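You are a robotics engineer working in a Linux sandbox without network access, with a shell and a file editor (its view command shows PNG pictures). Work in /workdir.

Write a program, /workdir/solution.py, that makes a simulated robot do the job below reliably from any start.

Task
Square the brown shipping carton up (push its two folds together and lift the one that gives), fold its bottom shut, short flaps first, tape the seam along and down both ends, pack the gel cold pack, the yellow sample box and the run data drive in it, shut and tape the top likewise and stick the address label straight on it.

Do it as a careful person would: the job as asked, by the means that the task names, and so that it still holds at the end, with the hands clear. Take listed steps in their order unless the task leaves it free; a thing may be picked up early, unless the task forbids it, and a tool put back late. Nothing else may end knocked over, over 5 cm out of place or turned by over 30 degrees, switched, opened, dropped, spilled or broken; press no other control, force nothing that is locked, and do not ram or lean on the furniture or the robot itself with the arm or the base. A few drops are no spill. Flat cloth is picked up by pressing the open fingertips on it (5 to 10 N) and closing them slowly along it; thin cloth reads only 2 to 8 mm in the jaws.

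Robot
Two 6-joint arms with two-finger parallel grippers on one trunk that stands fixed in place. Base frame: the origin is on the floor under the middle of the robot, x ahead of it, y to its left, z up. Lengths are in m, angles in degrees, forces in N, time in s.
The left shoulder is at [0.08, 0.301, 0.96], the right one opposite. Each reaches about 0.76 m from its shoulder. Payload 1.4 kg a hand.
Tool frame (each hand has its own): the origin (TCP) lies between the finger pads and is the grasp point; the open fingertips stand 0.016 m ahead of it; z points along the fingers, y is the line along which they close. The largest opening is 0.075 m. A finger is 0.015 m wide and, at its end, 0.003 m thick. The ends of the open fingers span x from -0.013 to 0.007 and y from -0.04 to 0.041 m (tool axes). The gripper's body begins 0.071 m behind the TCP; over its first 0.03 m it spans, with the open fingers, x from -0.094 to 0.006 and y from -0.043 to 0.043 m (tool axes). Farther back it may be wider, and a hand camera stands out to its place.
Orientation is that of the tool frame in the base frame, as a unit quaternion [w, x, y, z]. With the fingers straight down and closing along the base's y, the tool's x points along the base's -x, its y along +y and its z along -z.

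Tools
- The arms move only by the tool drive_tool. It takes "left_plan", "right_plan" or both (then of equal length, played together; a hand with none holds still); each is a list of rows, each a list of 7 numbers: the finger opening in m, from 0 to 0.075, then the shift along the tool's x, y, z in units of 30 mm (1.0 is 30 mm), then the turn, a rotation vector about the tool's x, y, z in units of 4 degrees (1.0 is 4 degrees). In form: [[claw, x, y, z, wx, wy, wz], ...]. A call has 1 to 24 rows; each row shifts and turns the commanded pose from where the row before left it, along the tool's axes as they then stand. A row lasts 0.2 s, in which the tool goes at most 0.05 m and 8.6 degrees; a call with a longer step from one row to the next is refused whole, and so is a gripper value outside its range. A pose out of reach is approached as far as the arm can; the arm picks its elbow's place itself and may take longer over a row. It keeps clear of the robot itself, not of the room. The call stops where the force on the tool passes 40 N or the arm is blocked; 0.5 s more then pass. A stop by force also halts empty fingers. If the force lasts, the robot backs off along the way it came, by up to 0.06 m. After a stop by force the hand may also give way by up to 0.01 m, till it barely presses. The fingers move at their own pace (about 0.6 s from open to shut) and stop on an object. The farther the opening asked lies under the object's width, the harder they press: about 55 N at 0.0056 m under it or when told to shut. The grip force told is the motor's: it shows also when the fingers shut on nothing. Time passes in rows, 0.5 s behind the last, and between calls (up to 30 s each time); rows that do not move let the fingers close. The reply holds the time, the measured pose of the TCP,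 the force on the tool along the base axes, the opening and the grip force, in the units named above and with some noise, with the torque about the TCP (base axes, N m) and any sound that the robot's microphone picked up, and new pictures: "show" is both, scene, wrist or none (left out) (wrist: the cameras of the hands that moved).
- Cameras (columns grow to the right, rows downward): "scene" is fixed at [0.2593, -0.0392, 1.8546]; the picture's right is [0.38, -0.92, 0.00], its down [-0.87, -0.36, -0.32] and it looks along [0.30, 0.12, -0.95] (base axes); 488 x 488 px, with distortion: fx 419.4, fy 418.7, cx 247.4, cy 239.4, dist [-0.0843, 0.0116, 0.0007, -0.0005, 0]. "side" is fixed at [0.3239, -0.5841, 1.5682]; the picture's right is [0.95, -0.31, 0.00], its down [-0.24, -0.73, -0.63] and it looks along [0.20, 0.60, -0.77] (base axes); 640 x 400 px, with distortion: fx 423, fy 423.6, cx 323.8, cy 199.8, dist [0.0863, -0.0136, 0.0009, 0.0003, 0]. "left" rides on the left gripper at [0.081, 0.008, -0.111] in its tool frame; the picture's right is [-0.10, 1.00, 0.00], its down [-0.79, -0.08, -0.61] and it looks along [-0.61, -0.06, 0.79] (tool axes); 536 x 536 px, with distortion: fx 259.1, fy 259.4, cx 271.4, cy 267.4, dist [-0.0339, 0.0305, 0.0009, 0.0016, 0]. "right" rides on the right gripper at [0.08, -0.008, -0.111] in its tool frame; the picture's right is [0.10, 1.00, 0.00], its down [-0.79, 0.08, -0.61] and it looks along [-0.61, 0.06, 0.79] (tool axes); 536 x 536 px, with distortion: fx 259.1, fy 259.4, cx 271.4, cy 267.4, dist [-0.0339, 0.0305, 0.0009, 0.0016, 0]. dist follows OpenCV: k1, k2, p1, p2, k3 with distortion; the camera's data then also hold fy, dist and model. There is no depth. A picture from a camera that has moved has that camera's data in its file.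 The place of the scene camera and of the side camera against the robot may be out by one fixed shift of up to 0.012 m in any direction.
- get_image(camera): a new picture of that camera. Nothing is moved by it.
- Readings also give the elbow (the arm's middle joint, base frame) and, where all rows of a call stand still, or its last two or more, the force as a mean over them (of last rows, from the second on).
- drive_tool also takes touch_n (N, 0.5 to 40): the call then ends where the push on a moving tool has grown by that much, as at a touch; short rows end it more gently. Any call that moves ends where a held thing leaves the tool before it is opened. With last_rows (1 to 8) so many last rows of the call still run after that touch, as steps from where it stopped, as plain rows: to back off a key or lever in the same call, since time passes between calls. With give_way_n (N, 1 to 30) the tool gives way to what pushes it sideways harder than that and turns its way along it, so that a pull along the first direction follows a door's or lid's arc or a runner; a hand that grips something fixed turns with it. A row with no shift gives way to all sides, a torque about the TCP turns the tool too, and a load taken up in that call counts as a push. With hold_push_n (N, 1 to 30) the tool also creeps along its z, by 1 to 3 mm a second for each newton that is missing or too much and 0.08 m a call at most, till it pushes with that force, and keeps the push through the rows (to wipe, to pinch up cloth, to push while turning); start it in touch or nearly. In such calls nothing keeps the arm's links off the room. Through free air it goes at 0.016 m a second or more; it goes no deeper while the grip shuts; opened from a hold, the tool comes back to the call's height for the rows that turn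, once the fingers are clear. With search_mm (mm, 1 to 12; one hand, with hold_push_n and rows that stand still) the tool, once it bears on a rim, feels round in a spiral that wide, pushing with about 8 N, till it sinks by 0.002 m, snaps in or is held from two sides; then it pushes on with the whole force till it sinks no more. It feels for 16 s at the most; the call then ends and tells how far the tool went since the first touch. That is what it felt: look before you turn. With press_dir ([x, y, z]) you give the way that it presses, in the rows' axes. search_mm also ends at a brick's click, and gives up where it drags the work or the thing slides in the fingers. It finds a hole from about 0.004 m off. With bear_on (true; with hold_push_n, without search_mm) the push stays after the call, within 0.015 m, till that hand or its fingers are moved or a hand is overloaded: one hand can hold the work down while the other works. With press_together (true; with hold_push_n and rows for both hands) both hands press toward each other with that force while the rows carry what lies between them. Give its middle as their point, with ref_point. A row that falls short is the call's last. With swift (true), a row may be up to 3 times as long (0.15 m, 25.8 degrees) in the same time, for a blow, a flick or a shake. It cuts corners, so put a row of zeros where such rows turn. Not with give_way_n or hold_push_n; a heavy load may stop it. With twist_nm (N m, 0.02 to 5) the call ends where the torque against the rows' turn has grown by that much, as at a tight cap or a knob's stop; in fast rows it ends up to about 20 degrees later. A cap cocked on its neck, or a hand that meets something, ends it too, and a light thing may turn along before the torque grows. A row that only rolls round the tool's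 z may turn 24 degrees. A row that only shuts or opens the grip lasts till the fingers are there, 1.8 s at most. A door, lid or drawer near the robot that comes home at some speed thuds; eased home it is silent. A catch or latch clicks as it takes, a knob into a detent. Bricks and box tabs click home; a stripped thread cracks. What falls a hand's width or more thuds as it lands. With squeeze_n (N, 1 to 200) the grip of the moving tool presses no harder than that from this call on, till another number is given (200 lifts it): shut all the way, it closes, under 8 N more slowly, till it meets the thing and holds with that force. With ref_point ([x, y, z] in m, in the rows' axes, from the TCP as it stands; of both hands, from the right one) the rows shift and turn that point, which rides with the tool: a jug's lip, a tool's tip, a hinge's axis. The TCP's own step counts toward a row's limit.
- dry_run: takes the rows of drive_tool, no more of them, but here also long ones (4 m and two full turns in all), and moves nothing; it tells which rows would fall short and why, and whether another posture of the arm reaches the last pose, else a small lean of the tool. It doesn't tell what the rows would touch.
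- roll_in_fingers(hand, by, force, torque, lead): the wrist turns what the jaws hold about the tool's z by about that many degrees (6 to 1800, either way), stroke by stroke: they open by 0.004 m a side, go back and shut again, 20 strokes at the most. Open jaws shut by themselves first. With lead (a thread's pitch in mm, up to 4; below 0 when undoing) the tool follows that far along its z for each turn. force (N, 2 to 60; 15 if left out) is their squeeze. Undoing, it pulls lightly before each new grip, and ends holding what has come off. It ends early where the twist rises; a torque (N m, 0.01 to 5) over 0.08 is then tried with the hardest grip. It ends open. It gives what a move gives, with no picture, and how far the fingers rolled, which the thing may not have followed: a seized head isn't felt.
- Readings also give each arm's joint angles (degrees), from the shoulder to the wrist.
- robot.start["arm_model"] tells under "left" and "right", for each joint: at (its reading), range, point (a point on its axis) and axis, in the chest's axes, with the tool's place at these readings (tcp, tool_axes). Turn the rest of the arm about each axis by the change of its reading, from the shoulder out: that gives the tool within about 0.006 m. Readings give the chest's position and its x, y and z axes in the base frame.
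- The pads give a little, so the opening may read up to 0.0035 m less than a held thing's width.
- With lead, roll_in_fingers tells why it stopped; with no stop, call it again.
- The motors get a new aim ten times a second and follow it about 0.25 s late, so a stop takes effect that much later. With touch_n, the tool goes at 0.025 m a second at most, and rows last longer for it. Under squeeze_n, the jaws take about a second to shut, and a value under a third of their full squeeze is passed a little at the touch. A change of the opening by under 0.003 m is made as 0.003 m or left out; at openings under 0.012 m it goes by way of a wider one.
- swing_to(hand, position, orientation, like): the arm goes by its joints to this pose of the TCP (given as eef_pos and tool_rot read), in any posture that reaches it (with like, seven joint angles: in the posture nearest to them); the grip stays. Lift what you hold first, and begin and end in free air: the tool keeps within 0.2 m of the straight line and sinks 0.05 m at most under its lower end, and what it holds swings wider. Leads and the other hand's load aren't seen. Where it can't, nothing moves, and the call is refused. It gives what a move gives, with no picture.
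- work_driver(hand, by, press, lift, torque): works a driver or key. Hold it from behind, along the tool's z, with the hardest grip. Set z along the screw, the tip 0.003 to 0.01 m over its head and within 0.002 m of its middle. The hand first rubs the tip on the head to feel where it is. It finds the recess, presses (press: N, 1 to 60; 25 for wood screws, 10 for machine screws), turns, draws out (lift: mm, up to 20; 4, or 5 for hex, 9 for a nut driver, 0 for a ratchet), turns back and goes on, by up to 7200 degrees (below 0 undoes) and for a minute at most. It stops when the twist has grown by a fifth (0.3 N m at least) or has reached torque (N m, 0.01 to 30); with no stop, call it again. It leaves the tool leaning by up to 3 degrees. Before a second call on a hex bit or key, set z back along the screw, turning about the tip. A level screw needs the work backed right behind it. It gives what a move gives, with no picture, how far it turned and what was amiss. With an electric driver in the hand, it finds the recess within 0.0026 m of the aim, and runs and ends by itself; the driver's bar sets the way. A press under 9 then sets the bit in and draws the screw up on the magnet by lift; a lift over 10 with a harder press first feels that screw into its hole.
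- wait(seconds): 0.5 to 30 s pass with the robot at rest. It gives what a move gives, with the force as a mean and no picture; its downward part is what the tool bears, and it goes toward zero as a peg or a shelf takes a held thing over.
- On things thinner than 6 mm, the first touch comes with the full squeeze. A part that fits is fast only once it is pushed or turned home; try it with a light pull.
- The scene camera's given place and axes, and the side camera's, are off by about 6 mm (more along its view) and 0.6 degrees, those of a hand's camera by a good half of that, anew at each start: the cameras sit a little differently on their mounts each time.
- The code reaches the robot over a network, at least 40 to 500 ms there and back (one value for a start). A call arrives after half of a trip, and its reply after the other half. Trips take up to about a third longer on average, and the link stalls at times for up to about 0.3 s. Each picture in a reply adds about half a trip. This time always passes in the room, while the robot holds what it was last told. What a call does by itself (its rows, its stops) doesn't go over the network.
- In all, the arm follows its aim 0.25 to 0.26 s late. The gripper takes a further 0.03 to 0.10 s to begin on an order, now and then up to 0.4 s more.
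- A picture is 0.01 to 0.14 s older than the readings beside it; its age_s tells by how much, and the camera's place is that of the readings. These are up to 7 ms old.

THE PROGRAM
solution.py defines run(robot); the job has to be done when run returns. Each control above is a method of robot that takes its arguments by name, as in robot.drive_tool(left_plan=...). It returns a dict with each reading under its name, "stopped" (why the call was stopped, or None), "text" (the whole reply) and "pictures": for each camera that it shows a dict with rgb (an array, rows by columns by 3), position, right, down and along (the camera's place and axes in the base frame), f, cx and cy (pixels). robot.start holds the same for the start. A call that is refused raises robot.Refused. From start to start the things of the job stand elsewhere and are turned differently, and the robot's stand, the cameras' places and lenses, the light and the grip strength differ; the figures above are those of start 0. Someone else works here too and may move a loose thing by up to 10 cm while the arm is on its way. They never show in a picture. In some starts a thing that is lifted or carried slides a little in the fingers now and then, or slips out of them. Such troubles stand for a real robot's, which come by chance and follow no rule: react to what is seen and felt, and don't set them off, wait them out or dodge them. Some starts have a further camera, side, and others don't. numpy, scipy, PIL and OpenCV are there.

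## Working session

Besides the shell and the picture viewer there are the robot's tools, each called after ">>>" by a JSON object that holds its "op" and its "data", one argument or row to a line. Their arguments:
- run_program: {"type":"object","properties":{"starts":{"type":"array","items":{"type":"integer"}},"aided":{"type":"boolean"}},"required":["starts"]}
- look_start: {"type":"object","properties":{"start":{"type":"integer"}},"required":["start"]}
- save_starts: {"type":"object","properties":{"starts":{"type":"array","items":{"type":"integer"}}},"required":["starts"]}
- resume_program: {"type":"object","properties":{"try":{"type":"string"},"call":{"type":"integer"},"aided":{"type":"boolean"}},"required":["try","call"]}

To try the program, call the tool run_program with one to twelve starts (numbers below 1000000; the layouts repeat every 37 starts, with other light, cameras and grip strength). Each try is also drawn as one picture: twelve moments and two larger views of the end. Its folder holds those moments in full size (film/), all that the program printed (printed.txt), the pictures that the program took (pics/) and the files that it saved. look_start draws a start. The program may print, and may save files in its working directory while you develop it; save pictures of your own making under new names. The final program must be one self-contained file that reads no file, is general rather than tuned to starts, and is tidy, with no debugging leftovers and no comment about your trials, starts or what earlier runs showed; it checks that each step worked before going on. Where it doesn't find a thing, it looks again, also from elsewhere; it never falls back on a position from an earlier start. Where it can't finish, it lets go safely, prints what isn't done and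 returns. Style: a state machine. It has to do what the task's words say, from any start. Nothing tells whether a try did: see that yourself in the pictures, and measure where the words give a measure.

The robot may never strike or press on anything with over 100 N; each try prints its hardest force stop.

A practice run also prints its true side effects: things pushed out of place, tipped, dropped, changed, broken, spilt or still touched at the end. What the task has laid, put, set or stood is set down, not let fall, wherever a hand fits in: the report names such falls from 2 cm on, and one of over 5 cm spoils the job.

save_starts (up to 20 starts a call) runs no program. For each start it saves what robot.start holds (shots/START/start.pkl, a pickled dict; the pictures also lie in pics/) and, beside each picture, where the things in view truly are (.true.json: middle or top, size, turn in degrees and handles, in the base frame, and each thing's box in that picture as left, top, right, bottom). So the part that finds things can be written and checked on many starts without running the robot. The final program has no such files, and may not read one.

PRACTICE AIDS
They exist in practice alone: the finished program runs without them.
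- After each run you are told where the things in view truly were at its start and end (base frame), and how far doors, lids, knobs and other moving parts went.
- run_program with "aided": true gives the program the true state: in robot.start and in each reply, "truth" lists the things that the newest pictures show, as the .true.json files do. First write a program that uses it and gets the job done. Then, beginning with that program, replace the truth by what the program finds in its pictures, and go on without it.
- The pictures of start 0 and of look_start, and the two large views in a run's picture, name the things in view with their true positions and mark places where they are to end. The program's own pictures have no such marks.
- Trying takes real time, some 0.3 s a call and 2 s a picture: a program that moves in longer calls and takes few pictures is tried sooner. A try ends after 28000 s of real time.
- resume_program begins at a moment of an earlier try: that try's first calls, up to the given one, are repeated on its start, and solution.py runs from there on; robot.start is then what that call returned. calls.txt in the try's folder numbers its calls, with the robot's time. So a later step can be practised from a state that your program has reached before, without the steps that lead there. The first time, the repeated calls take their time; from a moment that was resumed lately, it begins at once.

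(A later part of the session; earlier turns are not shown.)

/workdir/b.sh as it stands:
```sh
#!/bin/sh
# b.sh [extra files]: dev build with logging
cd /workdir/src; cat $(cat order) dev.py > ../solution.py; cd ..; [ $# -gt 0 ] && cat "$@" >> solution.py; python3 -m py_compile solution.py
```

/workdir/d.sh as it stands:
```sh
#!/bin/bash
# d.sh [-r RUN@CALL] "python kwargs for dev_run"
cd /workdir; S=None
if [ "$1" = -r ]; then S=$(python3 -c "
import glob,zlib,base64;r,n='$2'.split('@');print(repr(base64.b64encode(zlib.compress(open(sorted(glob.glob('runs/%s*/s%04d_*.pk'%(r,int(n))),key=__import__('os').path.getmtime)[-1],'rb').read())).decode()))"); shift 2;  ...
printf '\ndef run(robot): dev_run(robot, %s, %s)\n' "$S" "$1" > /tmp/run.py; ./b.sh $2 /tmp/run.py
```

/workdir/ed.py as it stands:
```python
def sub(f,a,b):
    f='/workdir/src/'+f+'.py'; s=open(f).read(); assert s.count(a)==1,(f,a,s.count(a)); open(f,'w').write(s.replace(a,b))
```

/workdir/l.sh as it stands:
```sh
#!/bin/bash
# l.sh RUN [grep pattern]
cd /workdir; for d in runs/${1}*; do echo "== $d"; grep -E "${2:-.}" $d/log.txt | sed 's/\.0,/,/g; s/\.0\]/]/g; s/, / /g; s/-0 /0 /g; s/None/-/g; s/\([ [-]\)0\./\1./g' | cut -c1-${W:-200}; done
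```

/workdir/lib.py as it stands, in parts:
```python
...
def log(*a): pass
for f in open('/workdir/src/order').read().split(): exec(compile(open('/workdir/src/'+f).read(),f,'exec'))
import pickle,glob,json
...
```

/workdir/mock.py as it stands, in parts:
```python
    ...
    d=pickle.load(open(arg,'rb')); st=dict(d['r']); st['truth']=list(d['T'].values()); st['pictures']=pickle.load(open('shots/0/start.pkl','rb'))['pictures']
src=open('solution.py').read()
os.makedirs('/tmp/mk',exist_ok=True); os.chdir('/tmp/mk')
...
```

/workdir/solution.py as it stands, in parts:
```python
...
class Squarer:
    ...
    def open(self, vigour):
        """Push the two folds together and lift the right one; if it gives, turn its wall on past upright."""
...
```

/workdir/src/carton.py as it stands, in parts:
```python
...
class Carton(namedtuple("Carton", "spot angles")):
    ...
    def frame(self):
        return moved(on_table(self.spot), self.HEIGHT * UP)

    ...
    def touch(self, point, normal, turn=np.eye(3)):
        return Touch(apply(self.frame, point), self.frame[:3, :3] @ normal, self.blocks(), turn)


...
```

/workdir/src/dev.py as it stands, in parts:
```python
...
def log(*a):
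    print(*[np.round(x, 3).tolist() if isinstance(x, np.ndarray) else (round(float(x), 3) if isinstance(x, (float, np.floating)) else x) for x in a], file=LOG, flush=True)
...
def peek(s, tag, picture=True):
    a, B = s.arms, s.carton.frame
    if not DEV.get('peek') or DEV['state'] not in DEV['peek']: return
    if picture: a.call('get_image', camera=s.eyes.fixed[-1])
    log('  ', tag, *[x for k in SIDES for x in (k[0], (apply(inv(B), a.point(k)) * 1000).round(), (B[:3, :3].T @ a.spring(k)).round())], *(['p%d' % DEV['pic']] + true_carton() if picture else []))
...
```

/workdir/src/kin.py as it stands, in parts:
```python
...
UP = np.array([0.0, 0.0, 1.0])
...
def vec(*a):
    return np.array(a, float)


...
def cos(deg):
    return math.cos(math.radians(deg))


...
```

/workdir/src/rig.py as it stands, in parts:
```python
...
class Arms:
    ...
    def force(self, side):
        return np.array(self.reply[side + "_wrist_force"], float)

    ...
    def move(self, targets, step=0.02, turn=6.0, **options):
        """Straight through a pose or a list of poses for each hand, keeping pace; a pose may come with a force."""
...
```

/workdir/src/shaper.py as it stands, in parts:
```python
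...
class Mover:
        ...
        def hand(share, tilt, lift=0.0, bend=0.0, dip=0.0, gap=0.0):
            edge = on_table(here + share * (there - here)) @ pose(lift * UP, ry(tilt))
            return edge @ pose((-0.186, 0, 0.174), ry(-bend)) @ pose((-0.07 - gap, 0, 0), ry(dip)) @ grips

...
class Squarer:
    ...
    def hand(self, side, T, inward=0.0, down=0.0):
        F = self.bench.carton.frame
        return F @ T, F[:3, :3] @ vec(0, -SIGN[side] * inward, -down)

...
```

```bash
cd /workdir && cat src/bench.py src/touch.py src/eyes.py
```

```text
class Bench:
    """The arms, the cameras and what is known of the things on the table."""

    def __init__(self, robot):
        FAULTS.update(both(lambda side: np.zeros(12)))
        self.room = Room()
        self.arms = Arms(robot, self.room)
        self.eyes = Eyes(self.arms)
        self.places, self.held, self.views = {}, {}, []
        self.carton, self.brink, self.doubted = None, None, False
        self.room.put("table", pose((0.7, 0, TABLE - 0.05)), (1.1, 2, 0.1))
        self.room.put("unseen low", pose((0.7, 0, TABLE)), (1, 2, 0.2))
        self.room.put("unseen far", pose((1.1, 0, TABLE)), (1, 2, 0.56))

    def note(self, name, F):
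        self.places[name] = F
        self.room.swap(name, [(F @ pose(middle), size) for middle, size in BULK[name]])

    def note_carton(self, carton):
        self.carton = carton
        self.room.swap("carton", carton.blocks())

    def take_up(self, side, name, held, balls, weight=0.0, middle=(0, 0, 0), tip=None):
        """Note a thing as held: its frame in the tool's, and in its own frame its bulk, middle and working point."""
        self.held[side] = name, held
        self.room.drop(name)
        self.arms.carry(side, [(*apply(held, ball[:3]), ball[3]) for ball in balls], weight, apply(held, middle),
                        TIP if tip is None else apply(held, tip))

    def let_go(self, side, opening):
        self.held.pop(side, None)
        self.arms.carry(side)
        self.arms.trim[side] = np.zeros(6)
        self.arms.relax(side)
        self.arms.grip(side, opening, squeeze_n=200)

    def withdraw(self):
        """Note where a thing has slipped out, and lift both hands off whatever they are near."""
        arms, lifts, targets = self.arms, np.arange(0, 0.23, 0.02), {}
        for side in filter(arms.emptied, SIDES):
            name, held = self.held.pop(side)
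            arms.carry(side)
            self.note(name, on_table(spot(arms.at(side) @ held)))
        for side in SIDES:
            if side not in self.held and arms.width(side) > arms.claw[side] + 0.001:
                self.let_go(side, 0.07)
            T = np.array([moved(arms.at(side), lift * UP) for lift in lifts])
            Q, margin = ik_rows(side, T)
            gap = np.minimum(self.room.clearance(side, Q, arms.width(side)), 0.03)
            targets[side] = T[np.argmax(gap - lifts / 50 - (margin < min(0, margin[0])))]
        arms.move(targets, 0.012)

    def floor_room(self, spots, footprint, overhang, skip=()):
        """For each spot, how far the points of a footprint keep from other things and from hanging too far over."""
        points = footprint @ spins(2, spots[:, 2]).transpose(0, 2, 1) + frames(spots)[:, None, :3, 3]
        inside = apply(inv(self.brink), points)[..., 0] + overhang
        return np.minimum(self.room.distance(points, ("table", "carton") + skip), inside).min(1)

    def stand_aside(self, *sides):
        self.arms.go({side: aside(side) for side in sides})

    def look_at(self, point, sides, distance, swerve=0.0, dip=60.0):
        targets, balls = {}, both(self.arms.balls)
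        for side in sides:
            other = balls[other_side(side)] if targets or len(sides) == 1 else None
            targets[side] = self.eyes.lookout(side, point, distance, -swerve * SIGN[side], dip, other)
            balls[side] = self.room.posed(side, targets[side], 0.075)
        self.arms.go(targets)
        return self.eyes.look(*sides)

    def calibrate(self):
        """Find the flat carton and measure the arms and cameras against it."""
        for swerve in (10, 30, -10):
            views = self.look_at(vec(0.45, 0.05, TABLE), SIDES, 0.45, swerve)
            self.stand_aside(*SIDES)
            before = self.eyes.overview()
            sightings = (find(some, THINGS["flat carton"], vec(0.45, 0.1, 0), vec(0.25, 0.3, 70))
                         for some in (before, views[:1], views[1:]))
            carton = next((F for F in sightings if F is not None), None)
            if carton is None:
                continue
            for side in SIDES:
                views += self.eyes.tour(side, apply(carton, (0, -0.085, 0.01)), 6)
                self.stand_aside(side)
            after = self.eyes.overview()
            again = find(after, THINGS["flat carton"], spot(carton), vec(0.12, 0.12, 30))
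            log('carton', spot(carton), again is not None and spot(again)) #D
            if (again is None or np.abs(again - carton)[:2, 3].max() < 0.006) and self.eyes.calibrate(views + after, carton):
                self.note_carton(find_carton(views + after, Tube(spot(carton), (2,)))[0])
                return views + after
        raise GiveUp("the flat carton wasn't seen well enough")

    def survey(self):
        views = self.calibrate()
        self.brink, fixed = find_brink(views), views[-len(self.eyes.fixed):]
        log('brink', spot(self.brink), *find_brink.last) #D
        areas = [(["leaflet"], SIDES, vec(0.7, 0.1, 0), vec(0.2, 0.3, 35)),
                 (list(SIZES), ["left"], vec(0.45, 0.5, 0), vec(0.3, 0.3, 90)),
                 (["tape gun", "address label"], ["right"], vec(0.42, -0.36, 0), vec(0.27, 0.3, 50))]
        for names, sides, centre, span in areas:
            for swerve, dip in ((10, 70), (35, 60), (-25, 60)):
                near = self.look_at(vec(*centre[:2], TABLE), sides, 0.48, swerve, dip)
                for name in names:
                    F = find(fixed + near, THINGS[name], centre, span)
                    self.told(name, F) #D
                    if F is not None:
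                        self.note(name, F)
                names = [name for name in names if name not in self.places]
                if not names:
                    break
            else:
                raise GiveUp("the %s wasn't found" % names[0])
        self.note("tool board", self.places["address label"])
        self.note("goods board", self.places["yellow sample box"])
        self.room.drop("unseen")

    def overview_of(self, name):
        """The fixed cameras' pictures, with the carton masked out where it stands before a thing."""
        views = self.eyes.overview()
        for view in views:
            if np.linalg.norm((view.T - self.carton.frame)[:3, 3]) < np.linalg.norm((view.T - self.places.get(name, view.T))[:3, 3]):
                view.clear &= ~view.cover(self.carton.polygons())
        return views

    def sight(self, name, side):
        """Look at a thing from near by, with the hand that is to take it; farther round if it isn't there."""
        centre = spot(self.places[name])
        for swerve, dip, distance, span in ((0, 75, 0.3, (0.02, 0.02, 15)), (0, 75, 0.45, (0.13, 0.13, 180)),
                                            (35, 60, 0.48, (0.2, 0.2, 180)), (-35, 60, 0.48, (0.2, 0.2, 180))):
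            views = self.look_at(self.places[name][:3, 3], [side], distance, swerve, dip) + self.overview_of(name)
            for some in (views, views[:1]):
                F = find(some, THINGS[name], centre, vec(*span))
                self.told(name, F) #D
                if F is not None:
                    self.note(name, F)
                    return F
        raise GiveUp("the %s wasn't found again" % name)

    def see_carton(self, *guesses):
        """Look at the carton with all cameras and note which of the guesses it is, and where."""
        guesses, views = guesses or [self.carton], []
        for swerve, dip in ((25, 45), (0, 60), (45, 35)):
            free = [side for side in SIDES if not len(self.room.load[side])]
            views += self.look_at(guesses[0].polygons().mean((0, 1)), free, 0.47, swerve, dip) + self.eyes.overview()
            for span in (None, vec(0.13, 0.13, 50)):
                carton, share = max((find_carton(views, guess, span) for guess in guesses), key=lambda found: found[1])
                carton, share = find_carton(views, carton)
                self.told_carton(carton, share) #D
                if share > (0.65 if span is None else 0.5):
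                    self.note_carton(carton)
                    self.views = views
                    return carton
        raise GiveUp("the carton wasn't recognised")

    def approach(self, targets, name="carton"):
        """Go to poses close to a thing, and make sure that it is still there. A doubt is raised only once in a row."""
        self.arms.go(targets)
        marks, F = (card_marks(self.carton), on_table(self.carton.spot)) if name == "carton" else (THINGS[name].marks, self.places[name])
        views = self.overview_of(name) + self.eyes.look(*targets)
        here, best = (search(views, marks, spot(F), span, (0.02, 15))[1] for span in (vec(0.005, 0.005, 2), vec(0.11, 0.11, 30)))
        log('glance', name, 'p%d' % DEV['pic'], here, best) #D
        self.doubted = best > 1.1 * here and not self.doubted
        if self.doubted:
            raise Again("the %s has been moved" % name)


TIP_CORNERS = np.array([(x, y, 0.016) for x in (-0.009, 0.006) for y in (-0.003, 0.003)])
ATTITUDES = np.array([aim(yaw, pitch) @ rz(roll) for pitch in range(0, 101, 10)
                      for yaw in np.arange(-180, 180, 12 / max(sin(pitch), 1 / 30)) for roll in range(0, 360, 20)])


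def poses(points, R):
    T = np.tile(np.eye(4), (len(R), 1, 1))
    T[:, :3, :3], T[:, :3, 3] = R, points
    return T


def touching(R, point, normal):
    """Tool poses, one for each orientation, that have the foremost corner of the shut fingers on a surface."""
    corners = TIP_CORNERS @ R.transpose(0, 2, 1)
    depth = -corners @ normal
    weight = np.exp((depth - depth.max(1, keepdims=True)) / 0.001)
    return poses(point - (corners * weight[..., None]).sum(1) / weight.sum(1, keepdims=True), R)


class Touch:
    """A place for the fingertips on a surface, with the carton's blocks then and how the hand has turned by then."""

    def __init__(self, point, normal, blocks=None, turn=np.eye(3)):
        self.point, self.normal, self.blocks, self.turn = point, unit(normal), blocks, turn

    def off(self, gap):
        return Touch(self.point + gap * self.normal, self.normal, self.blocks, self.turn)

    def poses(self, R):
        return touching(self.turn @ R, self.point, self.normal)

    def pose(self, R):
        return self.poses(R[None])[0]

    def pressed(self, R, push, lift=0.0):
        return self.pose(R), lift * UP - push * self.normal


def rate(room, side, stacks, opening, blocks=None, others=None, touch=("carton",), skip=()):
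    """For each candidate, how well the arm takes all of its poses: 1 with ample reach and room, below 0 not at all."""
    kept = room.blocks
    solved = [ik_rows(side, T) for T in stacks]
    value = np.min([margin for _, margin in solved], 0) / 15
    for i, (Q, _) in enumerate(solved):
        alive = value > min(0.0, value.max() - 0.3)
        if blocks and blocks[i]:
            room.swap("carton", blocks[i])
        gap = room.clearance(side, Q[alive], opening, others[i] if others else None, skip, touch)
        value[alive] = np.minimum(value[alive], gap / 0.02)
        value[~alive] -= 1
    room.blocks = kept
    return np.minimum(value, 1)


def anyhow(x, y, z):
    return z > -0.1


def to_the_last(x, y, z):
    """At the last touch the slanting backs of the fingers are still clear of the surface."""
    return (z > -0.1) & (z[-1] > np.maximum(-x[-1], 0) + 0.22)


def end_on(x, y, z):
    """The soft ends of the fingers bear: they take card along, but creep under a lasting load."""
    return (z > 0.7) & (np.abs(y) < 0.2)


def cornered(x, y, z):
    """A hard corner of a finger bears: it has less friction, but doesn't creep."""
    return (np.abs(y) > 0.9 * z) & (np.abs(y) < 1.38 * z) & (np.abs(x) > 0.2)


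def candidates(room, side, touches, now, manner, others=None):
    """The orientations in which the shut fingers best follow these touches, best first, with ratings and likings."""
    facing = np.array([-t.normal @ t.turn @ ATTITUDES for t in touches])
    usable = manner(*facing.transpose(2, 0, 1)).all(0)
    R, square = ATTITUDES[usable], facing[:, usable, 2].min(0)
    value = rate(room, side, [t.poses(R) for t in touches], 0.0, [t.blocks for t in touches], others, ("carton", "table"))
    liking = 0.6 * np.minimum(square, 0.7) + 0.05 * np.einsum("nij,ij->n", R, now)
    order = np.argsort(-value - liking)
    kept = np.r_[order[:16], order[16:80:4], order[80:272:12]]
    return R[kept], value[kept], liking[kept]


def attitudes(arms, touches, manner=anyhow):
    """An orientation for each hand, with the two arms clear of each other, and their rating."""
    R, value, liking = zip(*(candidates(arms.room, side, touches[side], arms.at(side)[:3, :3], manner) for side in SIDES))
    value = np.minimum.outer(*value)
    for pair in zip(*(touches[side] for side in SIDES)):
        (a, a_radii), (b, b_radii) = (shy(arms.room.balls(side, ik_rows(side, touch.poses(some))[0], 0.0))
                                      for side, touch, some in zip(SIDES, pair, R))
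        gaps = apart((np.repeat(a, len(b), 0), a_radii), (np.tile(b, (len(a), 1, 1)), b_radii))
        value = np.minimum(value, gaps.reshape(value.shape) / 0.02)
    i, j = np.unravel_index(np.argmax(1.5 * value + np.add.outer(*liking)), value.shape)
    return {"left": R[0][i], "right": R[1][j]}, value[i, j]


def best_spot(spots, limits, costs, rating, patience=45):
    """The spot whose rating less its cost is highest, and that rating. Ratings take time; each is capped by its limit."""
    bounds, rated = np.minimum(limits, 0.8), {}
    for _ in range(patience):
        i = np.argmax(bounds - costs)
        if i in rated:
            break
        value = rating(spots[i])
        rated[i] = min(value, limits[i])
        bounds = np.minimum(bounds, max(value, -1) + np.linalg.norm((spots - spots[i]) / (0.04, 0.03, 10), axis=1))
    i = max(rated, key=lambda i: min(rated[i], 0.8) - costs[i])
    return spots[i], rated[i]


def grid(*ranges):
    return np.stack(np.meshgrid(*ranges), -1).reshape(-1, len(ranges)).astype(float)


def base_per_zero(side):
    """The arms read true with their fingers straight down, so errors of the joints' zeros come with one of the base."""
    places = [(vec(0.06, 0.3 * SIGN[side], z) + rz(a) @ vec(r, 0, 0), aim(a, 0))
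              for a in (-40, 0, 40) for r in (0.25, 0.35, 0.45) for z in (0.78, 0.92)]
    Q = ik_rows(side, np.array([pose(p, R) for p, R in places]), AS_READ)[0]
    tips = np.array([arm_points(side, Q, 1e-4 * row)[4][:, :3, 3].ravel() for row in np.eye(13, 12)])
    J = (tips[:12] - tips[12]).T
    return -np.linalg.lstsq(J[:, :6], J[:, 6:], rcond=None)[0]


class Eyes:
    """Takes pictures, each with the true place of its camera and with the arms masked out."""

    def __init__(self, arms):
        self.arms, start = arms, arms.robot.start
        self.fixed = [name for name in start["pictures"] if name not in SIDES]
        self.mount = {name: np.zeros(6) for name in [*self.fixed, *SIDES]}

    def look(self, *names):
        arms, views = self.arms, []
        for name in names:
            joints = arms.joints(name) if name in SIDES else None
            view = Camera(arms.call("get_image", camera=name)["pictures"][name], name, joints)
            view.T = view.place(self.mount[name])
            for side in SIDES:
                centres, radii = arms.balls(side)
                view.hide(centres[0], radii + (0.001 if side == name else 0.006))
            views.append(view)
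        return views

    def overview(self):
        return self.look(*self.fixed)

    def viewpoints(self, side, point, distances, other):
        """Tool poses from which a hand's camera looks down on a point, and the ways in which it looks."""
        ways = ATTITUDES @ vec(-sin(19), 0, cos(19))
        R, ways = ATTITUDES[ways[:, 2] < -0.3], ways[ways[:, 2] < -0.3]
        T = poses(point - ways * np.resize(distances, len(R))[:, None] - R @ hand_balls(0)[-2, :3], R)
        good = rate(self.arms.room, side, [T], 0.075, others=[other], touch=()) > 0.95
        return T[good], ways[good]

    def lookout(self, side, point, distance, swerve, dip, other):
        """A tool pose that shows a point from the arm's own side, or from so many degrees round it."""
        wanted = rz(heading(point - vec(0.06, 0.3 * SIGN[side], 0)) + swerve) @ vec(cos(dip), 0, -sin(dip))
        for share in (1, 0.85, 0.7):
            T, ways = self.viewpoints(side, point, share * distance, other)
            if len(T):
                return T[np.argmax(ways @ wanted - np.abs(ik_rows(side, T)[0][:, 5]) / 600)]
        return self.arms.at(side)

    def tour(self, side, point, count):
        """Pictures of a point from postures that differ as much as may be."""
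        T, ways = self.viewpoints(side, point, np.linspace(0.32, 0.42, 7), self.arms.balls(other_side(side)))
        T = T[ways[:, 2] < -0.6]
        Q = ik_rows(side, np.concatenate([self.arms.at(side)[None], T]))[0] * vec(1.5, 1.5, 1, 1, 1, 0.6)
        chosen, views, last = [0], [], 0
        for _ in range(count):
            chosen.append(np.linalg.norm(Q[:, None] - Q[chosen], axis=2).min(1).argmax())
        for _ in range(count):
            chosen.remove(last)
            last = min(chosen, key=lambda i: np.abs(Q[i] - Q[last]).max())
            self.arms.go({side: T[last - 1]})
            views += self.look(side)
        return views

    def calibrate(self, views, carton):
        """Learn the faults of the arms and the seats of all cameras from pictures of the flat carton."""
        names, (colour, panels), coupling = list(self.mount), THINGS["flat carton"].parts[0], both(base_per_zero)
        spread = [0.015, 0.015, 1.5] + [0.002, 0.002, 0.002, 0.3, 0.3, 0.2, 0.5, 0.8, 0.6, 2.5, 1.5, 1.5] * 2
        for name in names:
            spread += [0.003, 0.003, 0.006, 0.35, 0.35, 0.35] if name in SIDES else [0.008, 0.008, 0.012, 0.5, 0.5, 0.5]

        def unpack(x):
            faults = {side: v + np.r_[coupling[side] @ v[6:], np.zeros(6)] for side, v in zip(SIDES, x[3:27].reshape(2, 12))}
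            return faults, dict(zip(names, x[27:].reshape(-1, 6)))

        def scene(x):
            (faults, mount), polygons = unpack(x), apply(on_table(x), panels)
            return [(view, view.place(mount[view.name], faults.get(view.name)), colour, polygons) for view in views]

        x, _, share = fit_edges(scene, np.r_[spot(carton), np.zeros(len(spread) - 3)], spread, (45, 30, 16, 8, 4, 4))
        if share > 0.78:
            faults, self.mount = unpack(x)
            FAULTS.update(faults)
            for view in views:
                view.T = view.place(self.mount[view.name])
        self.last = x, share; log('calibration', share, x[:3], *FAULTS.values()) #D
        return share > 0.78
```

```bash
cd /workdir && cat src/rig.py
```

```text
class GiveUp(Exception):
    """The job can't be carried on."""


    """A step has to be begun anew."""


def read_pose(reply, side):
    w, x, y, z = reply[side + "_tool_rot"]
    return pose(reply[side + "_eef_pos"], Rotation.from_quat([x, y, z, w]).as_matrix())


def other_side(side):
    return SIDES[side == "left"]


def both(make):
    return {side: make(side) for side in SIDES}


def aside(side):
    return pose((0.2, 0.52 * SIGN[side], 1.02), aim(60 * SIGN[side], 10))


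def paces(A, B, step, turn):
    """In how many steps of at most this length and turn one pose is reached from the other."""
    D = inv(A) @ B
    return max(1, math.ceil(max(np.linalg.norm(D[:3, 3]) / step, angle_of(D[:3, :3]) / turn) - 1e-6))


class Arms:
    """Moves both arms through poses in the base frame, allowing for their softness and friction."""

    def __init__(self, robot, room):
        self.robot, self.room, self.reply = robot, room, robot.start
        self.told, self.sent = both(self.joints), both(lambda side: read_pose(self.reply, side))
        self.claw = both(lambda side: 0.075)
        self.tip = both(lambda side: TIP)
        self.weight = both(lambda side: (0.0, TIP))
        self.lead = both(lambda side: np.zeros(6))
        self.trim = both(lambda side: np.zeros(6))
        self.unsure = set()
        self.heard = []

    def at(self, side):
        return fk(side, self.joints(side))

    def aimed(self, side):
        return fk(side, self.told[side])

    def force(self, side):
        return np.array(self.reply[side + "_wrist_force"], float)

    def width(self, side):
        return self.reply[side + "_grip_width"]

    def joints(self, side):
        return np.delete(self.reply[side + "_joint angles"], 2)

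    def balls(self, side):
        return self.room.balls(side, self.joints(side), self.width(side))

    def point(self, side, T=None):
        """Where the working point of a hand is: the fingers' ends or the tip of what it holds."""
        return apply(self.at(side) if T is None else T, self.tip[side])

    def carry(self, side, balls=(), weight=0.0, middle=TIP, tip=TIP):
        """Note what a hand holds, in its tool frame."""
        self.room.load[side] = np.reshape(balls, (-1, 4))
        self.weight[side], self.tip[side] = (weight, middle), tip

    def emptied(self, side):
        return self.weight[side][0] > 0 and self.width(side) < 0.012

    def call(self, name, **arguments):
        reply = getattr(self.robot, name)(**arguments)
        self.heard += [line for line in reply["text"].split("\n") if "heard" in line]
        if name != "get_image":
            self.reply = reply
        return reply

    def past_friction(self, side, q):
        """A command, led on by the dead band of each joint in the way that the joint turns."""
        band = STICTION * (1 + 0.12 * self.weight[side][0])
        self.lead[side] = np.clip(self.lead[side] + 2 * (q - self.told[side]), -band, band)
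        self.told[side] = q
        return fk(side, np.clip(q + self.lead[side], Q_LOW + vec(0, 0, 24, 0, 0, 0), Q_HIGH), AS_READ)

    def row(self, side, T):
        step, self.sent[side] = inv(self.sent[side]) @ T, T
        return [float(v) for v in (self.claw[side], *(step[:3, 3] / 0.03), *(np.degrees(rotvec(step[:3, :3])) / 4))]

    def play(self, paths, **options):
        """One row for each set of joint angles. False if the arms were stopped or fell short."""
        rows = {side: [] for side in paths}
        for i in range(max(len(path) for path in paths.values())):
            legs = {side: (self.sent[side], self.past_friction(side, path[min(i, len(path) - 1)]))
                    for side, path in paths.items()}
            count = max(paces(a, b, 0.0495, 8.5) for a, b in legs.values())
            for side, (a, b) in legs.items():
                rows[side] += [self.row(side, blend(a, b, (k + 1) / count)) for k in range(count)]
        for first in range(0, max(map(len, rows.values())), 24):
            reply = self.call("drive_tool", **{side + "_plan": rows[side][first:first + 24] for side in rows}, **options)
            short = reply["stopped"] or "out of reach" in reply["text"]
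            if short:
                for side in paths:
                    self.told[side], self.sent[side] = self.joints(side), read_pose(reply, side)
                self.unsure.update(SIDES)
            if "left the tool" in reply["text"] and any(weight for weight, _ in self.weight.values()):
                self.hold(1.5)
            if any(map(self.emptied, SIDES)):
                raise Again("a thing has slipped out of the fingers")
            if short:
                return False
        return True

    def braced(self, side, q, force=(0, 0, 0)):
        """What to tell the soft joints so that they stand at q with their load, the working point pushing with a force."""
        (weight, middle), T = self.weight[side], fk(side, q)
        loads = [(np.asarray(force, float), self.point(side, T)), (weight * UP, apply(T, middle))]
        wrench = sum(np.r_[f, np.cross(p - T[:3, 3], f)] for f, p in loads)
        return q + self.trim[side] + np.degrees(jacobian(side, q).T @ wrench / STIFFNESS)

    def command(self, side, T, force=(0, 0, 0)):
        return fk(side, self.braced(side, ik(side, T)[0], force))

    def move(self, targets, step=0.02, turn=6.0, **options):
        """Straight through a pose or a list of poses for each hand, keeping pace; a pose may come with a force."""
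        stages = {side: [self.command(side, *(t if isinstance(t, tuple) else (t,))) for t in (T if isinstance(T, list) else [T])]
                  for side, T in targets.items()}
        paths = {side: [self.aimed(side)] for side in stages}
        for i in range(max(len(poses) for poses in stages.values())):
            legs = {side: (paths[side][-1], poses[min(i, len(poses) - 1)]) for side, poses in stages.items()}
            count = max(paces(a, b, step, turn) for a, b in legs.values())
            for side, (a, b) in legs.items():
                paths[side] += [blend(a, b, (k + 1) / count) for k in range(count)]
        arrived = self.play({side: ik_rows(side, np.array(path[1:]))[0] for side, path in paths.items()}, **options)
        if not arrived and any(words in self.reply["text"] for words in ("passed its limit", "was blocked")):
            raise Again("a hand met something hard")
        return arrived

    def left_over(self, targets):
        return {side: self.point(side, T) - self.point(side) for side, T in targets.items()}

    def settle(self, targets, within=0.003, tries=2):
        """In free air, bring the hands to these poses as the readings have them."""
        self.move(targets)
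        for _ in range(tries):
            astray = {side: targets[side] for side, v in self.left_over(targets).items() if np.linalg.norm(v) > within}
            if not astray:
                break
            for side, T in astray.items():
                self.trim[side] += 0.8 * np.clip(ik(side, T)[0] - self.joints(side), -3, 3)
            self.move(astray)

    def spring(self, side):
        """The force with which the working point bears on things, judged by how far the joints lag."""
        q = self.joints(side)
        free = self.braced(side, q)
        give = np.array([self.braced(side, q, f) - free for f in np.eye(3)]) / STICTION
        return np.linalg.solve(give @ give.T + 0.005 * np.eye(3), give @ ((self.told[side] - free) / STICTION))

    def softness(self, side, way):
        """How far the working point yields along a way for each newton."""
        q = self.joints(side)
        return np.radians(self.braced(side, q, way) - self.braced(side, q)) ** 2 @ STIFFNESS

    def push(self, targets, ways, least, most, step=0.012):
        """Toward a pose for each hand, its push along a way kept between two forces. Gives the way left to go."""
        stages = {}
        for side, T in targets.items():
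            way = unit(ways[side])
            push, soft = np.clip(self.spring(side) @ way, least, most), self.softness(side, way)
            ahead = self.left_over(targets)[side] @ way
            stages[side] = moved(T, way * (np.clip(ahead, (least - push) * soft, (most - push) * soft) - ahead)), push * way
        self.move(stages, step)
        return {side: v @ unit(ways[side]) for side, v in self.left_over(targets).items()}

    def follow(self, targets, most):
        """To a pose for each hand, keeping up the force that it meets, to a limit. Gives the longest way left."""
        forces = {side: self.spring(side) for side in targets}
        self.move({side: (targets[side], f * min(1, most / (np.linalg.norm(f) + 1e-9))) for side, f in forces.items()}, 0.012)
        return max(np.linalg.norm(v) for v in self.left_over(targets).values())

    def relax(self, *sides):
        self.move({side: self.at(side) for side in sides}, 0.012)

    def hold(self, seconds):
        self.call("wait", seconds=max(0.5, seconds))

    def grip(self, side, opening, **options):
        self.claw[side] = opening
        return self.play({side: [self.told[side]]}, **options)

    def anchor(self, side):
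        """After a stop the commanded pose is known only roughly: set it afresh, in free air."""
        q = np.clip(ik(side, self.sent[side], AS_READ)[0], Q_LOW + 1, Q_HIGH - 1)
        T = fk(side, q, AS_READ)
        x, y, z, w = Rotation.from_matrix(T[:3, :3]).as_quat()
        try:
            self.call("swing_to", hand=side, position=T[:3, 3].tolist(), orientation=[w, x, y, z],
                      like=np.insert(q, 2, 0).tolist())
        except self.robot.Refused:
            return
        self.sent[side] = T
        self.unsure.discard(side)

    def route(self, side, goal, speed):
        start = np.clip(self.joints(side), Q_LOW, Q_HIGH)
        opening = max(self.claw[side], self.width(side))
        nodes = self.room.route(side, start, ik(side, goal)[0], opening, self.balls(other_side(side)))
        if nodes is None:
            return None
        Q = np.vstack([np.linspace(a, b, int(np.abs(b - a).max() / 0.5) + 2) for a, b in zip(nodes, nodes[1:])])
        T = arm_points(side, Q)[4]
        turns = np.degrees(np.linalg.norm(rotvec(T[1:, :3, :3] @ T[:-1, :3, :3].transpose(0, 2, 1)), axis=1))
        effort = np.maximum.reduce([np.linalg.norm(np.diff(T[:, :3, 3], axis=0), axis=1) / 0.042, turns / 7.2,
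                                    np.abs(np.diff(Q, axis=0)).max(1) / 10])
        gone = np.r_[0, np.cumsum(effort * (1 + 0.1 * self.weight[side][0]) / speed + 1e-9)]
        strides = np.minimum(1, 0.3 * np.arange(math.ceil(gone[-1] + 1.2), 0, -1))
        marks = gone[-1] * np.cumsum(strides) / strides.sum()
        return np.column_stack([np.interp(marks, gone, Q[:, j]) for j in range(6)])

    def go(self, targets, speed=1.0):
        """Through free air to a pose for each hand, round whatever is in the way; an arm makes way for the other."""
        stuck = self.travel(targets, speed)
        if stuck:
            log('!! making way for', stuck) #D
            other = other_side(stuck)
            if any(self.travel(some, speed) for some in ({other: aside(other)}, {stuck: targets[stuck]}, targets)):
                raise Again("there is no free way for the %s arm" % stuck)

    def travel(self, targets, speed):
        """Gives an arm for which there is no way, if any."""
        targets, stops = dict(targets), 0
        while targets:
            routes = {side: self.route(side, T, speed) for side, T in targets.items()}
            routes = {side: Q for side, Q in routes.items() if Q is not None}
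            if not routes:
                return min(targets)
            if len(routes) == 2:
                count = max(len(Q) for Q in routes.values())
                left, right = (routes[side][np.minimum(np.arange(count), len(routes[side]) - 1)] for side in SIDES)
                moving = self.room.balls("right", right, self.claw["right"])
                if self.room.clearance("left", left, self.claw["left"], moving, skip=("",)).min() < 0.02 or stops:
                    del routes[SIDES[stops - 1]]
            for side in routes:
                self.trim[side] = np.zeros(6)
            arrived = self.play({side: [self.braced(side, q) for q in Q] for side, Q in routes.items()})
            if not arrived and any(paces(self.at(side), targets[side], 0.02, 6) > 1 for side in routes):
                stops, speed = stops + 1, speed * 0.6
                if stops == 3:
                    raise Again("an arm was stopped on its way")
                continue
            for side in routes:
                del targets[side]
                if side in self.unsure:
                    self.anchor(side)
        return None
```

```bash
cd /workdir && cat > final.py <<'EOF'
import re, ast, builtins, sys
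text = ''.join(open('src/' + f).read() for f in open('src/order').read().split())
lines = [l for l in text.split('\n') if not l.rstrip().endswith('#D')]
text = re.sub(r'\n{4,}', '\n\n\n', '\n'.join(lines))
out = sys.argv[1] if len(sys.argv) > 1 else 'solution.py'
open(out, 'w').write(text)
tree = ast.parse(text)
defined = set(dir(builtins)); used = set(); attrs = set(); methods = set(); stored = set(); top = set()
for n in ast.walk(tree):
    if isinstance(n, ast.Name): (used if isinstance(n.ctx, ast.Load) else defined).add(n.id)
    elif isinstance(n, (ast.FunctionDef, ast.ClassDef)): defined.add(n.name); methods.add(n.name)
    elif isinstance(n, ast.arg): defined.add(n.arg)
    elif isinstance(n, ast.alias): defined.add((n.asname or n.name).split('.')[0]); top.add((n.asname or n.name).split('.')[0])
    elif isinstance(n, ast.ExceptHandler) and n.name: defined.add(n.name)
    elif isinstance(n, ast.Attribute): (attrs if isinstance(n.ctx, ast.Load) else stored).add(n.attr)
    elif isinstance(n, ast.Constant) and isinstance(n.value, str): attrs.add(n.value)
names = {n.id for n in ast.walk(tree) if isinstance(n, ast.Name) and isinstance(n.ctx, ast.Store)}
print('lines', len(text.split('\n')), 'longest', max(map(len, text.split('\n'))))
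print('undefined', used - defined)
print('unused', (methods | names | top | stored) - used - attrs - {'__init__', 'run', '_'})
print('dev words', [w for w in ('log', 'peek', 'told', 'told_carton', 'DEV', 'last', 'truth') if w in attrs or w in used - defined])
EOF
python3 final.py /tmp/final.py; ./l.sh 081 'STATE square|SEE.*Tube' | head -80
```

```text
lines 2342 longest 151
undefined set()
unused set()
dev words ['log', 'told']
== runs/081_start106
STATE square #45 sim 99 real 143 cpu 6
SEE p30 Tube [.464 .188 3.264] [4] .89 sk 0 | front [.463 .186 3] wall 2
SEE p38 Tube [.473 .026 4.641] [57] .92 sk 0 | front [.472 .029 4] wall 55
STATE square #88 sim 172 real 295 cpu 9
SEE p46 Tube [.474 .035 5.601] [92] .89 sk 0 | front [.474 .035 6] wall 92
STATE square #107 sim 215 real 359 cpu 10
== runs/081_start127
STATE square #45 sim 102 real 145 cpu 6
SEE p30 Tube [.539 .085 -2.568] [4] .91 sk 0 | front [.536 .085 -3] wall 2
STATE square #68 sim 140 real 225 cpu 7
SEE p38 Tube [.534 -.077 -1.004] [58] .92 sk 0 | front [.531 -.073 -2] wall 56
STATE square #99 sim 196 real 328 cpu 8
SEE p46 Tube [.539 -.06 2.951] [91] .95 sk 0 | front [.536 -.059 2] wall 91
STATE square #117 sim 240 real 396 cpu 9
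== runs/081_start132
STATE square #45 sim 86 real 130 cpu 6
SEE p30 Tube [.508 .156 -15.216] [3] .91 sk 0 | front [.508 .152 -16] wall 2
SEE p38 Tube [.471 -.003 -13.598] [57] .92 sk 0 | front [.471 -.004 -14] wall 56
STATE square #89 sim 146 real 262 cpu 8
SEE p46 Tube [.482 .014 -9.759] [91] .91 sk 0 | front [.481 .013 -10] wall 91
STATE square #108 sim 185 real 324 cpu 9
== runs/081_start134
STATE square #47 sim 88 real 132 cpu 6
SEE p30 Tube [.432 .077 -2.781] [3] .9 sk 0 | front [.431 .077 -2] wall 2
SEE p38 Tube [.422 -.085 -1.339] [55] .9 sk 0 | front [.422 -.082 -2] wall 54
STATE square #90 sim 147 real 257 cpu 10
SEE p46 Tube [.429 -.064 1.962] [90] .92 sk 0 | front [.429 -.063 2] wall 90
STATE square #108 sim 180 real 312 cpu 11
== runs/081_start136
STATE square #43 sim 95 real 141 cpu 6
SEE p30 Tube [.532 -.092 6.005] [58] .91 sk 0 | front [.53 -.089 6] wall 57
STATE square #74 sim 149 real 251 cpu 7
SEE p38 Tube [.535 -.076 9.772] [91] .85 sk 0 | front [.534 -.075 10] wall 91
STATE square #92 sim 196 real 319 cpu 8
== runs/081_start144
STATE square #44 sim 86 real 127 cpu 5
SEE p30 Tube [.465 .118 -.762] [4] .89 sk 0 | front [.465 .118 -1] wall 2
SEE p38 Tube [.459 -.047 .444] [56] .83 sk 0 | front [.459 -.042 0] wall 54
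STATE square #87 sim 147 real 253 cpu 8
SEE p46 Tube [.463 -.03 4.579] [90] .85 sk 0 | front [.463 -.028 4] wall 91
STATE square #106 sim 186 real 309 cpu 8
== runs/081_start38
STATE square #45 sim 86 real 125 cpu 6
SEE p30 Tube [.42 .141 21.285] [4] .89 sk 0 | front [.422 .141 21] wall 2
SEE p38 Tube [.481 -.006 21.125] [55] .82 sk 0 | front [.482 -.004 21] wall 54
STATE square #88 sim 151 real 253 cpu 8
SEE p46 Tube [.482 .012 25.494] [91] .9 sk 0 | front [.483 .013 25] wall 91
STATE square #107 sim 192 real 318 cpu 9
== runs/081_start74
STATE square #45 sim 84 real 123 cpu 6
SEE p30 Tube [.5 .212 7.443] [4] .9 sk 0 | front [.503 .207 7] wall 2
SEE p38 Tube [.507 .21 3.449] [4] .89 sk 0 | front [.509 .205 3] wall 2
SEE p46 Tube [.522 .048 4.604] [55] .95 sk 0 | front [.524 .049 4] wall 54
STATE square #101 sim 162 real 277 cpu 8
SEE p54 Tube [.525 .059 5.969] [91] .92 sk 0 | front [.526 .055 5] wall 91
STATE square #119 sim 198 real 338 cpu 9
== runs/081_start85
STATE square #44 sim 92 real 130 cpu 6
SEE p30 Tube [.513 -.015 4.659] [3] .68 sk 0 | front [.512 -.015 4] wall 2
SEE p38 Tube [.531 -.172 4.264] [56] .78 sk 0 | front [.529 -.173 4] wall 54
STATE square #88 sim 160 real 262 cpu 8
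SEE p46 Tube [.531 -.174 4.704] [91] .85 sk 0 | front [.529 -.172 4] wall 91
STATE square #106 sim 202 real 328 cpu 9
== runs/081_start88
STATE square #44 sim 96 real 142 cpu 6
SEE p30 Tube [.382 .23 22.075] [4] .94 sk 0 | front [.383 .227 22] wall 2
SEE p38 Tube [.444 .083 23.292] [57] .88 sk 0 | front [.442 .083 23] wall 56
STATE square #88 sim 176 real 284 cpu 9
SEE p46 Tube [.441 .104 29.669] [92] .91 sk 0 | front [.441 .104 29] wall 92
STATE square #106 sim 217 real 351 cpu 10
== runs/081_start94
STATE square #44 sim 81 real 115 cpu 6
SEE p30 Tube [.511 .133 -.385] [4] .86 sk 0 | front [.511 .132 -1] wall 2
SEE p38 Tube [.513 -.029 1.621] [56] .86 sk 0 | front [.512 -.028 1] wall 55
STATE square #88 sim 137 real 241 cpu 7
SEE p46 Tube [.514 -.026 .749] [91] .89 sk 0 | front [.512 -.026 1] wall 91
STATE square #106 sim 176 real 299 cpu 8
== runs/081_start96
STATE square #47 sim 103 real 151 cpu 6
```

```bash
cd /workdir && cp -r src old/src_c14a && PYTHONPATH=. python3 - <<'EOF'
from ed import sub
sub('shaper', '''return bent.touch(vec(-0.117, 0.0, 0.004), UP)''', '''return bent.touch(vec(-0.112, 0.0, 0.004), UP)''')
sub('shaper', '''point = vec(0, -0.121 - 0.14 * cos(angle)''', '''point = vec(-0.012, -0.121 - 0.14 * cos(angle)''')
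sub('shaper', '''        arms.move({"left": [hand("left", start), hand("left", start, 10)]}, 0.01)
''', '''        pin, force = hand("left", start, 17)
        arms.move({"left": [pin, (pin, force), (pin, force - 2 * self.bench.carton.frame[:3, 1])]}, 0.01)
        self.bench.peek('pinned'); log(arms.force('left')) #D
''')
EOF
./d.sh -r 081_start96@92 "stop=('stand_up',), peek=('square',), again=2"
```

```text
(no output)
```

>>> {"op": "resume_program", "data": {
  "try": "081_start96",
  "call": 92,
  "aided": true
}}

```text
start 96: the program ran to its end; ended at 228 s after 22 calls; force stops 0; side effects: none; picture: runs/083_start96/film.png
truly, at the start (base frame, m): brown shipping carton middle [0.367, 0.218, 0.742], turned -91.0 degrees; gel cold pack middle [0.412, 0.656, 0.757], turned 142.0 degrees; brown shipping carton inside top [0.323, 0.219, 0.828], turned -91.0 degrees; yellow sample box middle [0.348, 0.59, 0.765], turned 139.0 degrees; run data drive middle [0.284, 0.524, 0.754], turned 135.0 degrees; address label middle [0.4, -0.3, 0.821], turned -85.0 degrees; brown shipping carton back bottom flap middle [0.272, 0.049, 0.752], turned to 0.0 degrees (shut 90.0, open 0.0); brown shipping carton left bottom flap middle [0.278, 0.254, 0.749], turned to 0.0 degrees (shut 90.0, open 0.0); brown shipping carton back wall middle [0.366, 0.048, 0.752], turned to 178.0 degrees (shut 90.0, open 0.0); brown shipping carton left wall middle [0.368, 0.253, 0.749], turned to 2.0 degrees (shut 90.0, open 0.0); brown shipping carton front bottom flap middle [0.273, 0.219, 0.742], turned to 0.0 degrees (shut 90.0, open 0.0); brown shipping carton back top flap middle [0.459, 0.047, 0.752], turned to 0.0 degrees (shut 90.0, open 0.0); brown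 shipping carton left top flap middle [0.458, 0.253, 0.749], turned to 0.0 degrees (shut 90.0, open 0.0); blue tape gun middle [0.43, -0.142, 0.774], turned 15.0 degrees; brown shipping carton front top flap middle [0.461, 0.217, 0.742], turned to 0.0 degrees (shut 90.0, open 0.0); outgoing goods board middle [0.348, 0.59, 0.742], turned 136.0 degrees
truly, at the end (base frame, m): brown shipping carton middle [0.368, 0.195, 0.742], turned -69.0 degrees; gel cold pack middle [0.412, 0.656, 0.757], turned 142.0 degrees; yellow sample box middle [0.348, 0.59, 0.765], turned 139.0 degrees; run data drive middle [0.284, 0.524, 0.754], turned 135.0 degrees; address label middle [0.4, -0.3, 0.821], turned -85.0 degrees; brown shipping carton back bottom flap middle [0.311, 0.082, 0.892], turned to 0.0 degrees (shut 90.0, open 0.0); brown shipping carton back wall middle [0.399, 0.115, 0.892], turned to 120.4 degrees (shut 90.0, open 0.0); brown shipping carton right bottom flap middle [0.343, 0.009, 0.815], turned to -1.4 degrees (shut 90.0, open 0.0); brown shipping carton left bottom flap middle [0.256, 0.237, 0.818], turned to 0.0 degrees (shut 90.0, open 0.0); blue tape gun middle [0.43, -0.142, 0.774], turned 15.0 degrees; brown shipping carton left wall middle [0.34, 0.269, 0.818], turned to 59.6 degrees (shut 90.0, open 0.0); brown shipping carton back top flap middle [0.486, 0.149, 0.892], turned to -0.2 degrees (shut 90.0, open 0.0); brown shipping carton right wall middle [0.427, 0.041, 0.816], turned to 59.6 degrees (shut 90.0, open 0.0); label feeder middle [0.426, -0.297, 0.782], turned -85.0 degrees; packing tool board middle [0.448, -0.22, 0.742], turned -85.0 degrees; brown shipping carton left top flap middle [0.424, 0.301, 0.818], turned to 0.0 degrees (shut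 90.0, open 0.0)
truly, parts that move: brown shipping carton back bottom flap turns from 90 (shut) to 0 (open) degrees: 0 at the start, 0 to 0 on the way, 0 at the end; brown shipping carton left bottom flap turns from 90 (shut) to 0 (open) degrees: 0 at the start, 0 to 0 on the way, 0 at the end; brown shipping carton back wall turns from 90 (shut) to 0 (open) degrees: 178 at the start, 83 to 178 on the way, 120.4 at the end; brown shipping carton left wall turns from 90 (shut) to 0 (open) degrees: 2 at the start, 2 to 59.6 on the way, 59.6 at the end; brown shipping carton front bottom flap turns from 90 (shut) to 0 (open) degrees: 0 at the start, 0 to 0 on the way, 0 at the end; brown shipping carton back top flap turns from 90 (shut) to 0 (open) degrees: 0 at the start, -0.2 to 0 on the way, -0.2 at the end; brown shipping carton left top flap turns from 90 (shut) to 0 (open) degrees: 0 at the start, 0 to 0 on the way, 0 at the end; brown shipping carton front top flap turns from 90 (shut) to 0 (open) degrees: 0 at the start, 0 to 0.3 on the way, 0.3 at the end
```

```bash
cd /workdir && W=220 ./l.sh 083 '.' | head -40; W=220 ./l.sh 081_start96 '.' | tail -32
```

```text
== runs/083_start96
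STATE square #92 sim 180 real 0 cpu 1
rating square the carton .013
glance carton p42 .663 .66
   pinned l [-118 6 12] [2 -3 -16] r [-17 -230 95] [0 1 -0] p43 front [.396 .088 18] wall 55
[-1.7 7.6 21.6]
   bent l [-118 6 12] [2 -3 -16] r [-15 -7 80] [0 1 -2] p44 front [.368 .195 21] wall 97 b [0 -1 0 0]
SEE p48 Tube [.367 .195 21.343] [61] .54 sk 0 | front [.368 .195 21] wall 60 b [0 -1 - 0]
SEE p48 Tube [.367 .195 21.411] [61] .54 sk 0 | front [.368 .195 21] wall 60 b [0 -1 - 0]
STATE square #114 sim 227 real 65 cpu 3
rating square the carton -.364
!! END     state = job.step(state)
  File "solution.py" line 2366 in step
    return getattr(self state)()
           ~~~~~~~~~~~~~~~~~~~~^^
  File "solution.py" line 2220 in square
    self.squarer.bend()
    ~~~~~~~~~~~~~~~~~^^
  File "solution.py" line 1593 in bend
    needs(value "square the carton")
    ~~~~~^^^^^^^^^^^^^^^^^^^^^^^^^^^^
  File "solution.py" line 1355 in needs
    raise GiveUp("the arms can't reach to " + what)
<run_path>.GiveUp: the arms can't reach to square the carton
END square #114 real 65
glance carton p34 .535 .536
SEE p38 Tube [.395 .087 18.135] [56] .66 sk 0 | front [.396 .088 18] wall 55
STATE square #92 sim 179 real 297 cpu 9
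rating square the carton .066
glance carton p42 .637 .633
SEE p46 Tube [.38 .155 22.683] [71] .25 sk 0 | front [.362 .201 22] wall 60
SEE p46 Tube [.362 .201 22.698] [61] .6 sk 0 | front [.362 .201 22] wall 60
STATE square #112 sim 224 real 366 cpu 11
rating square the carton -.162
glance carton p50 .572 .608
SEE p54 Tube [.333 .299 23.863] [62] .55 sk 0 | front [.333 .301 23] wall 60 b [1 -1 0 0]
SEE p54 Tube [.391 .277 -21.08] [84] .15 sk 0 | front [.333 .301 23] wall 60 b [1 -1 0 0]
SEE p58 Tube [.334 .298 24.197] [61] .53 sk 0 | front [.333 .301 23] wall 60 b [1 -1 0 0]
SEE p58 Tube [.385 .285 -14.952] [86] .16 sk 0 | front [.333 .301 23] wall 60 b [1 -1 0 0]
SEE p62 Tube [.335 .298 24.012] [62] .52 sk 0 | front [.333 .301 23] wall 60 b [1 -1 0 0]
SEE p62 Tube [.335 .298 23.935] [62] .52 sk 0 | front [.333 .301 23] wall 60 b [1 -1 0 0]
STATE square #140 sim 272 real 448 cpu 13
rating square the carton -.334
!! END     state = job.step(state)
  File "solution.py" line 2364 in step
    return getattr(self state)()
           ~~~~~~~~~~~~~~~~~~~~^^
  File "solution.py" line 2218 in square
    self.squarer.bend()
    ~~~~~~~~~~~~~~~~~^^
  File "solution.py" line 1593 in bend
    needs(value "square the carton")
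    ~~~~~^^^^^^^^^^^^^^^^^^^^^^^^^^^^
  File "solution.py" line 1355 in needs
    raise GiveUp("the arms can't reach to " + what)
<run_path>.GiveUp: the arms can't reach to square the carton
END square #140 real 448
```

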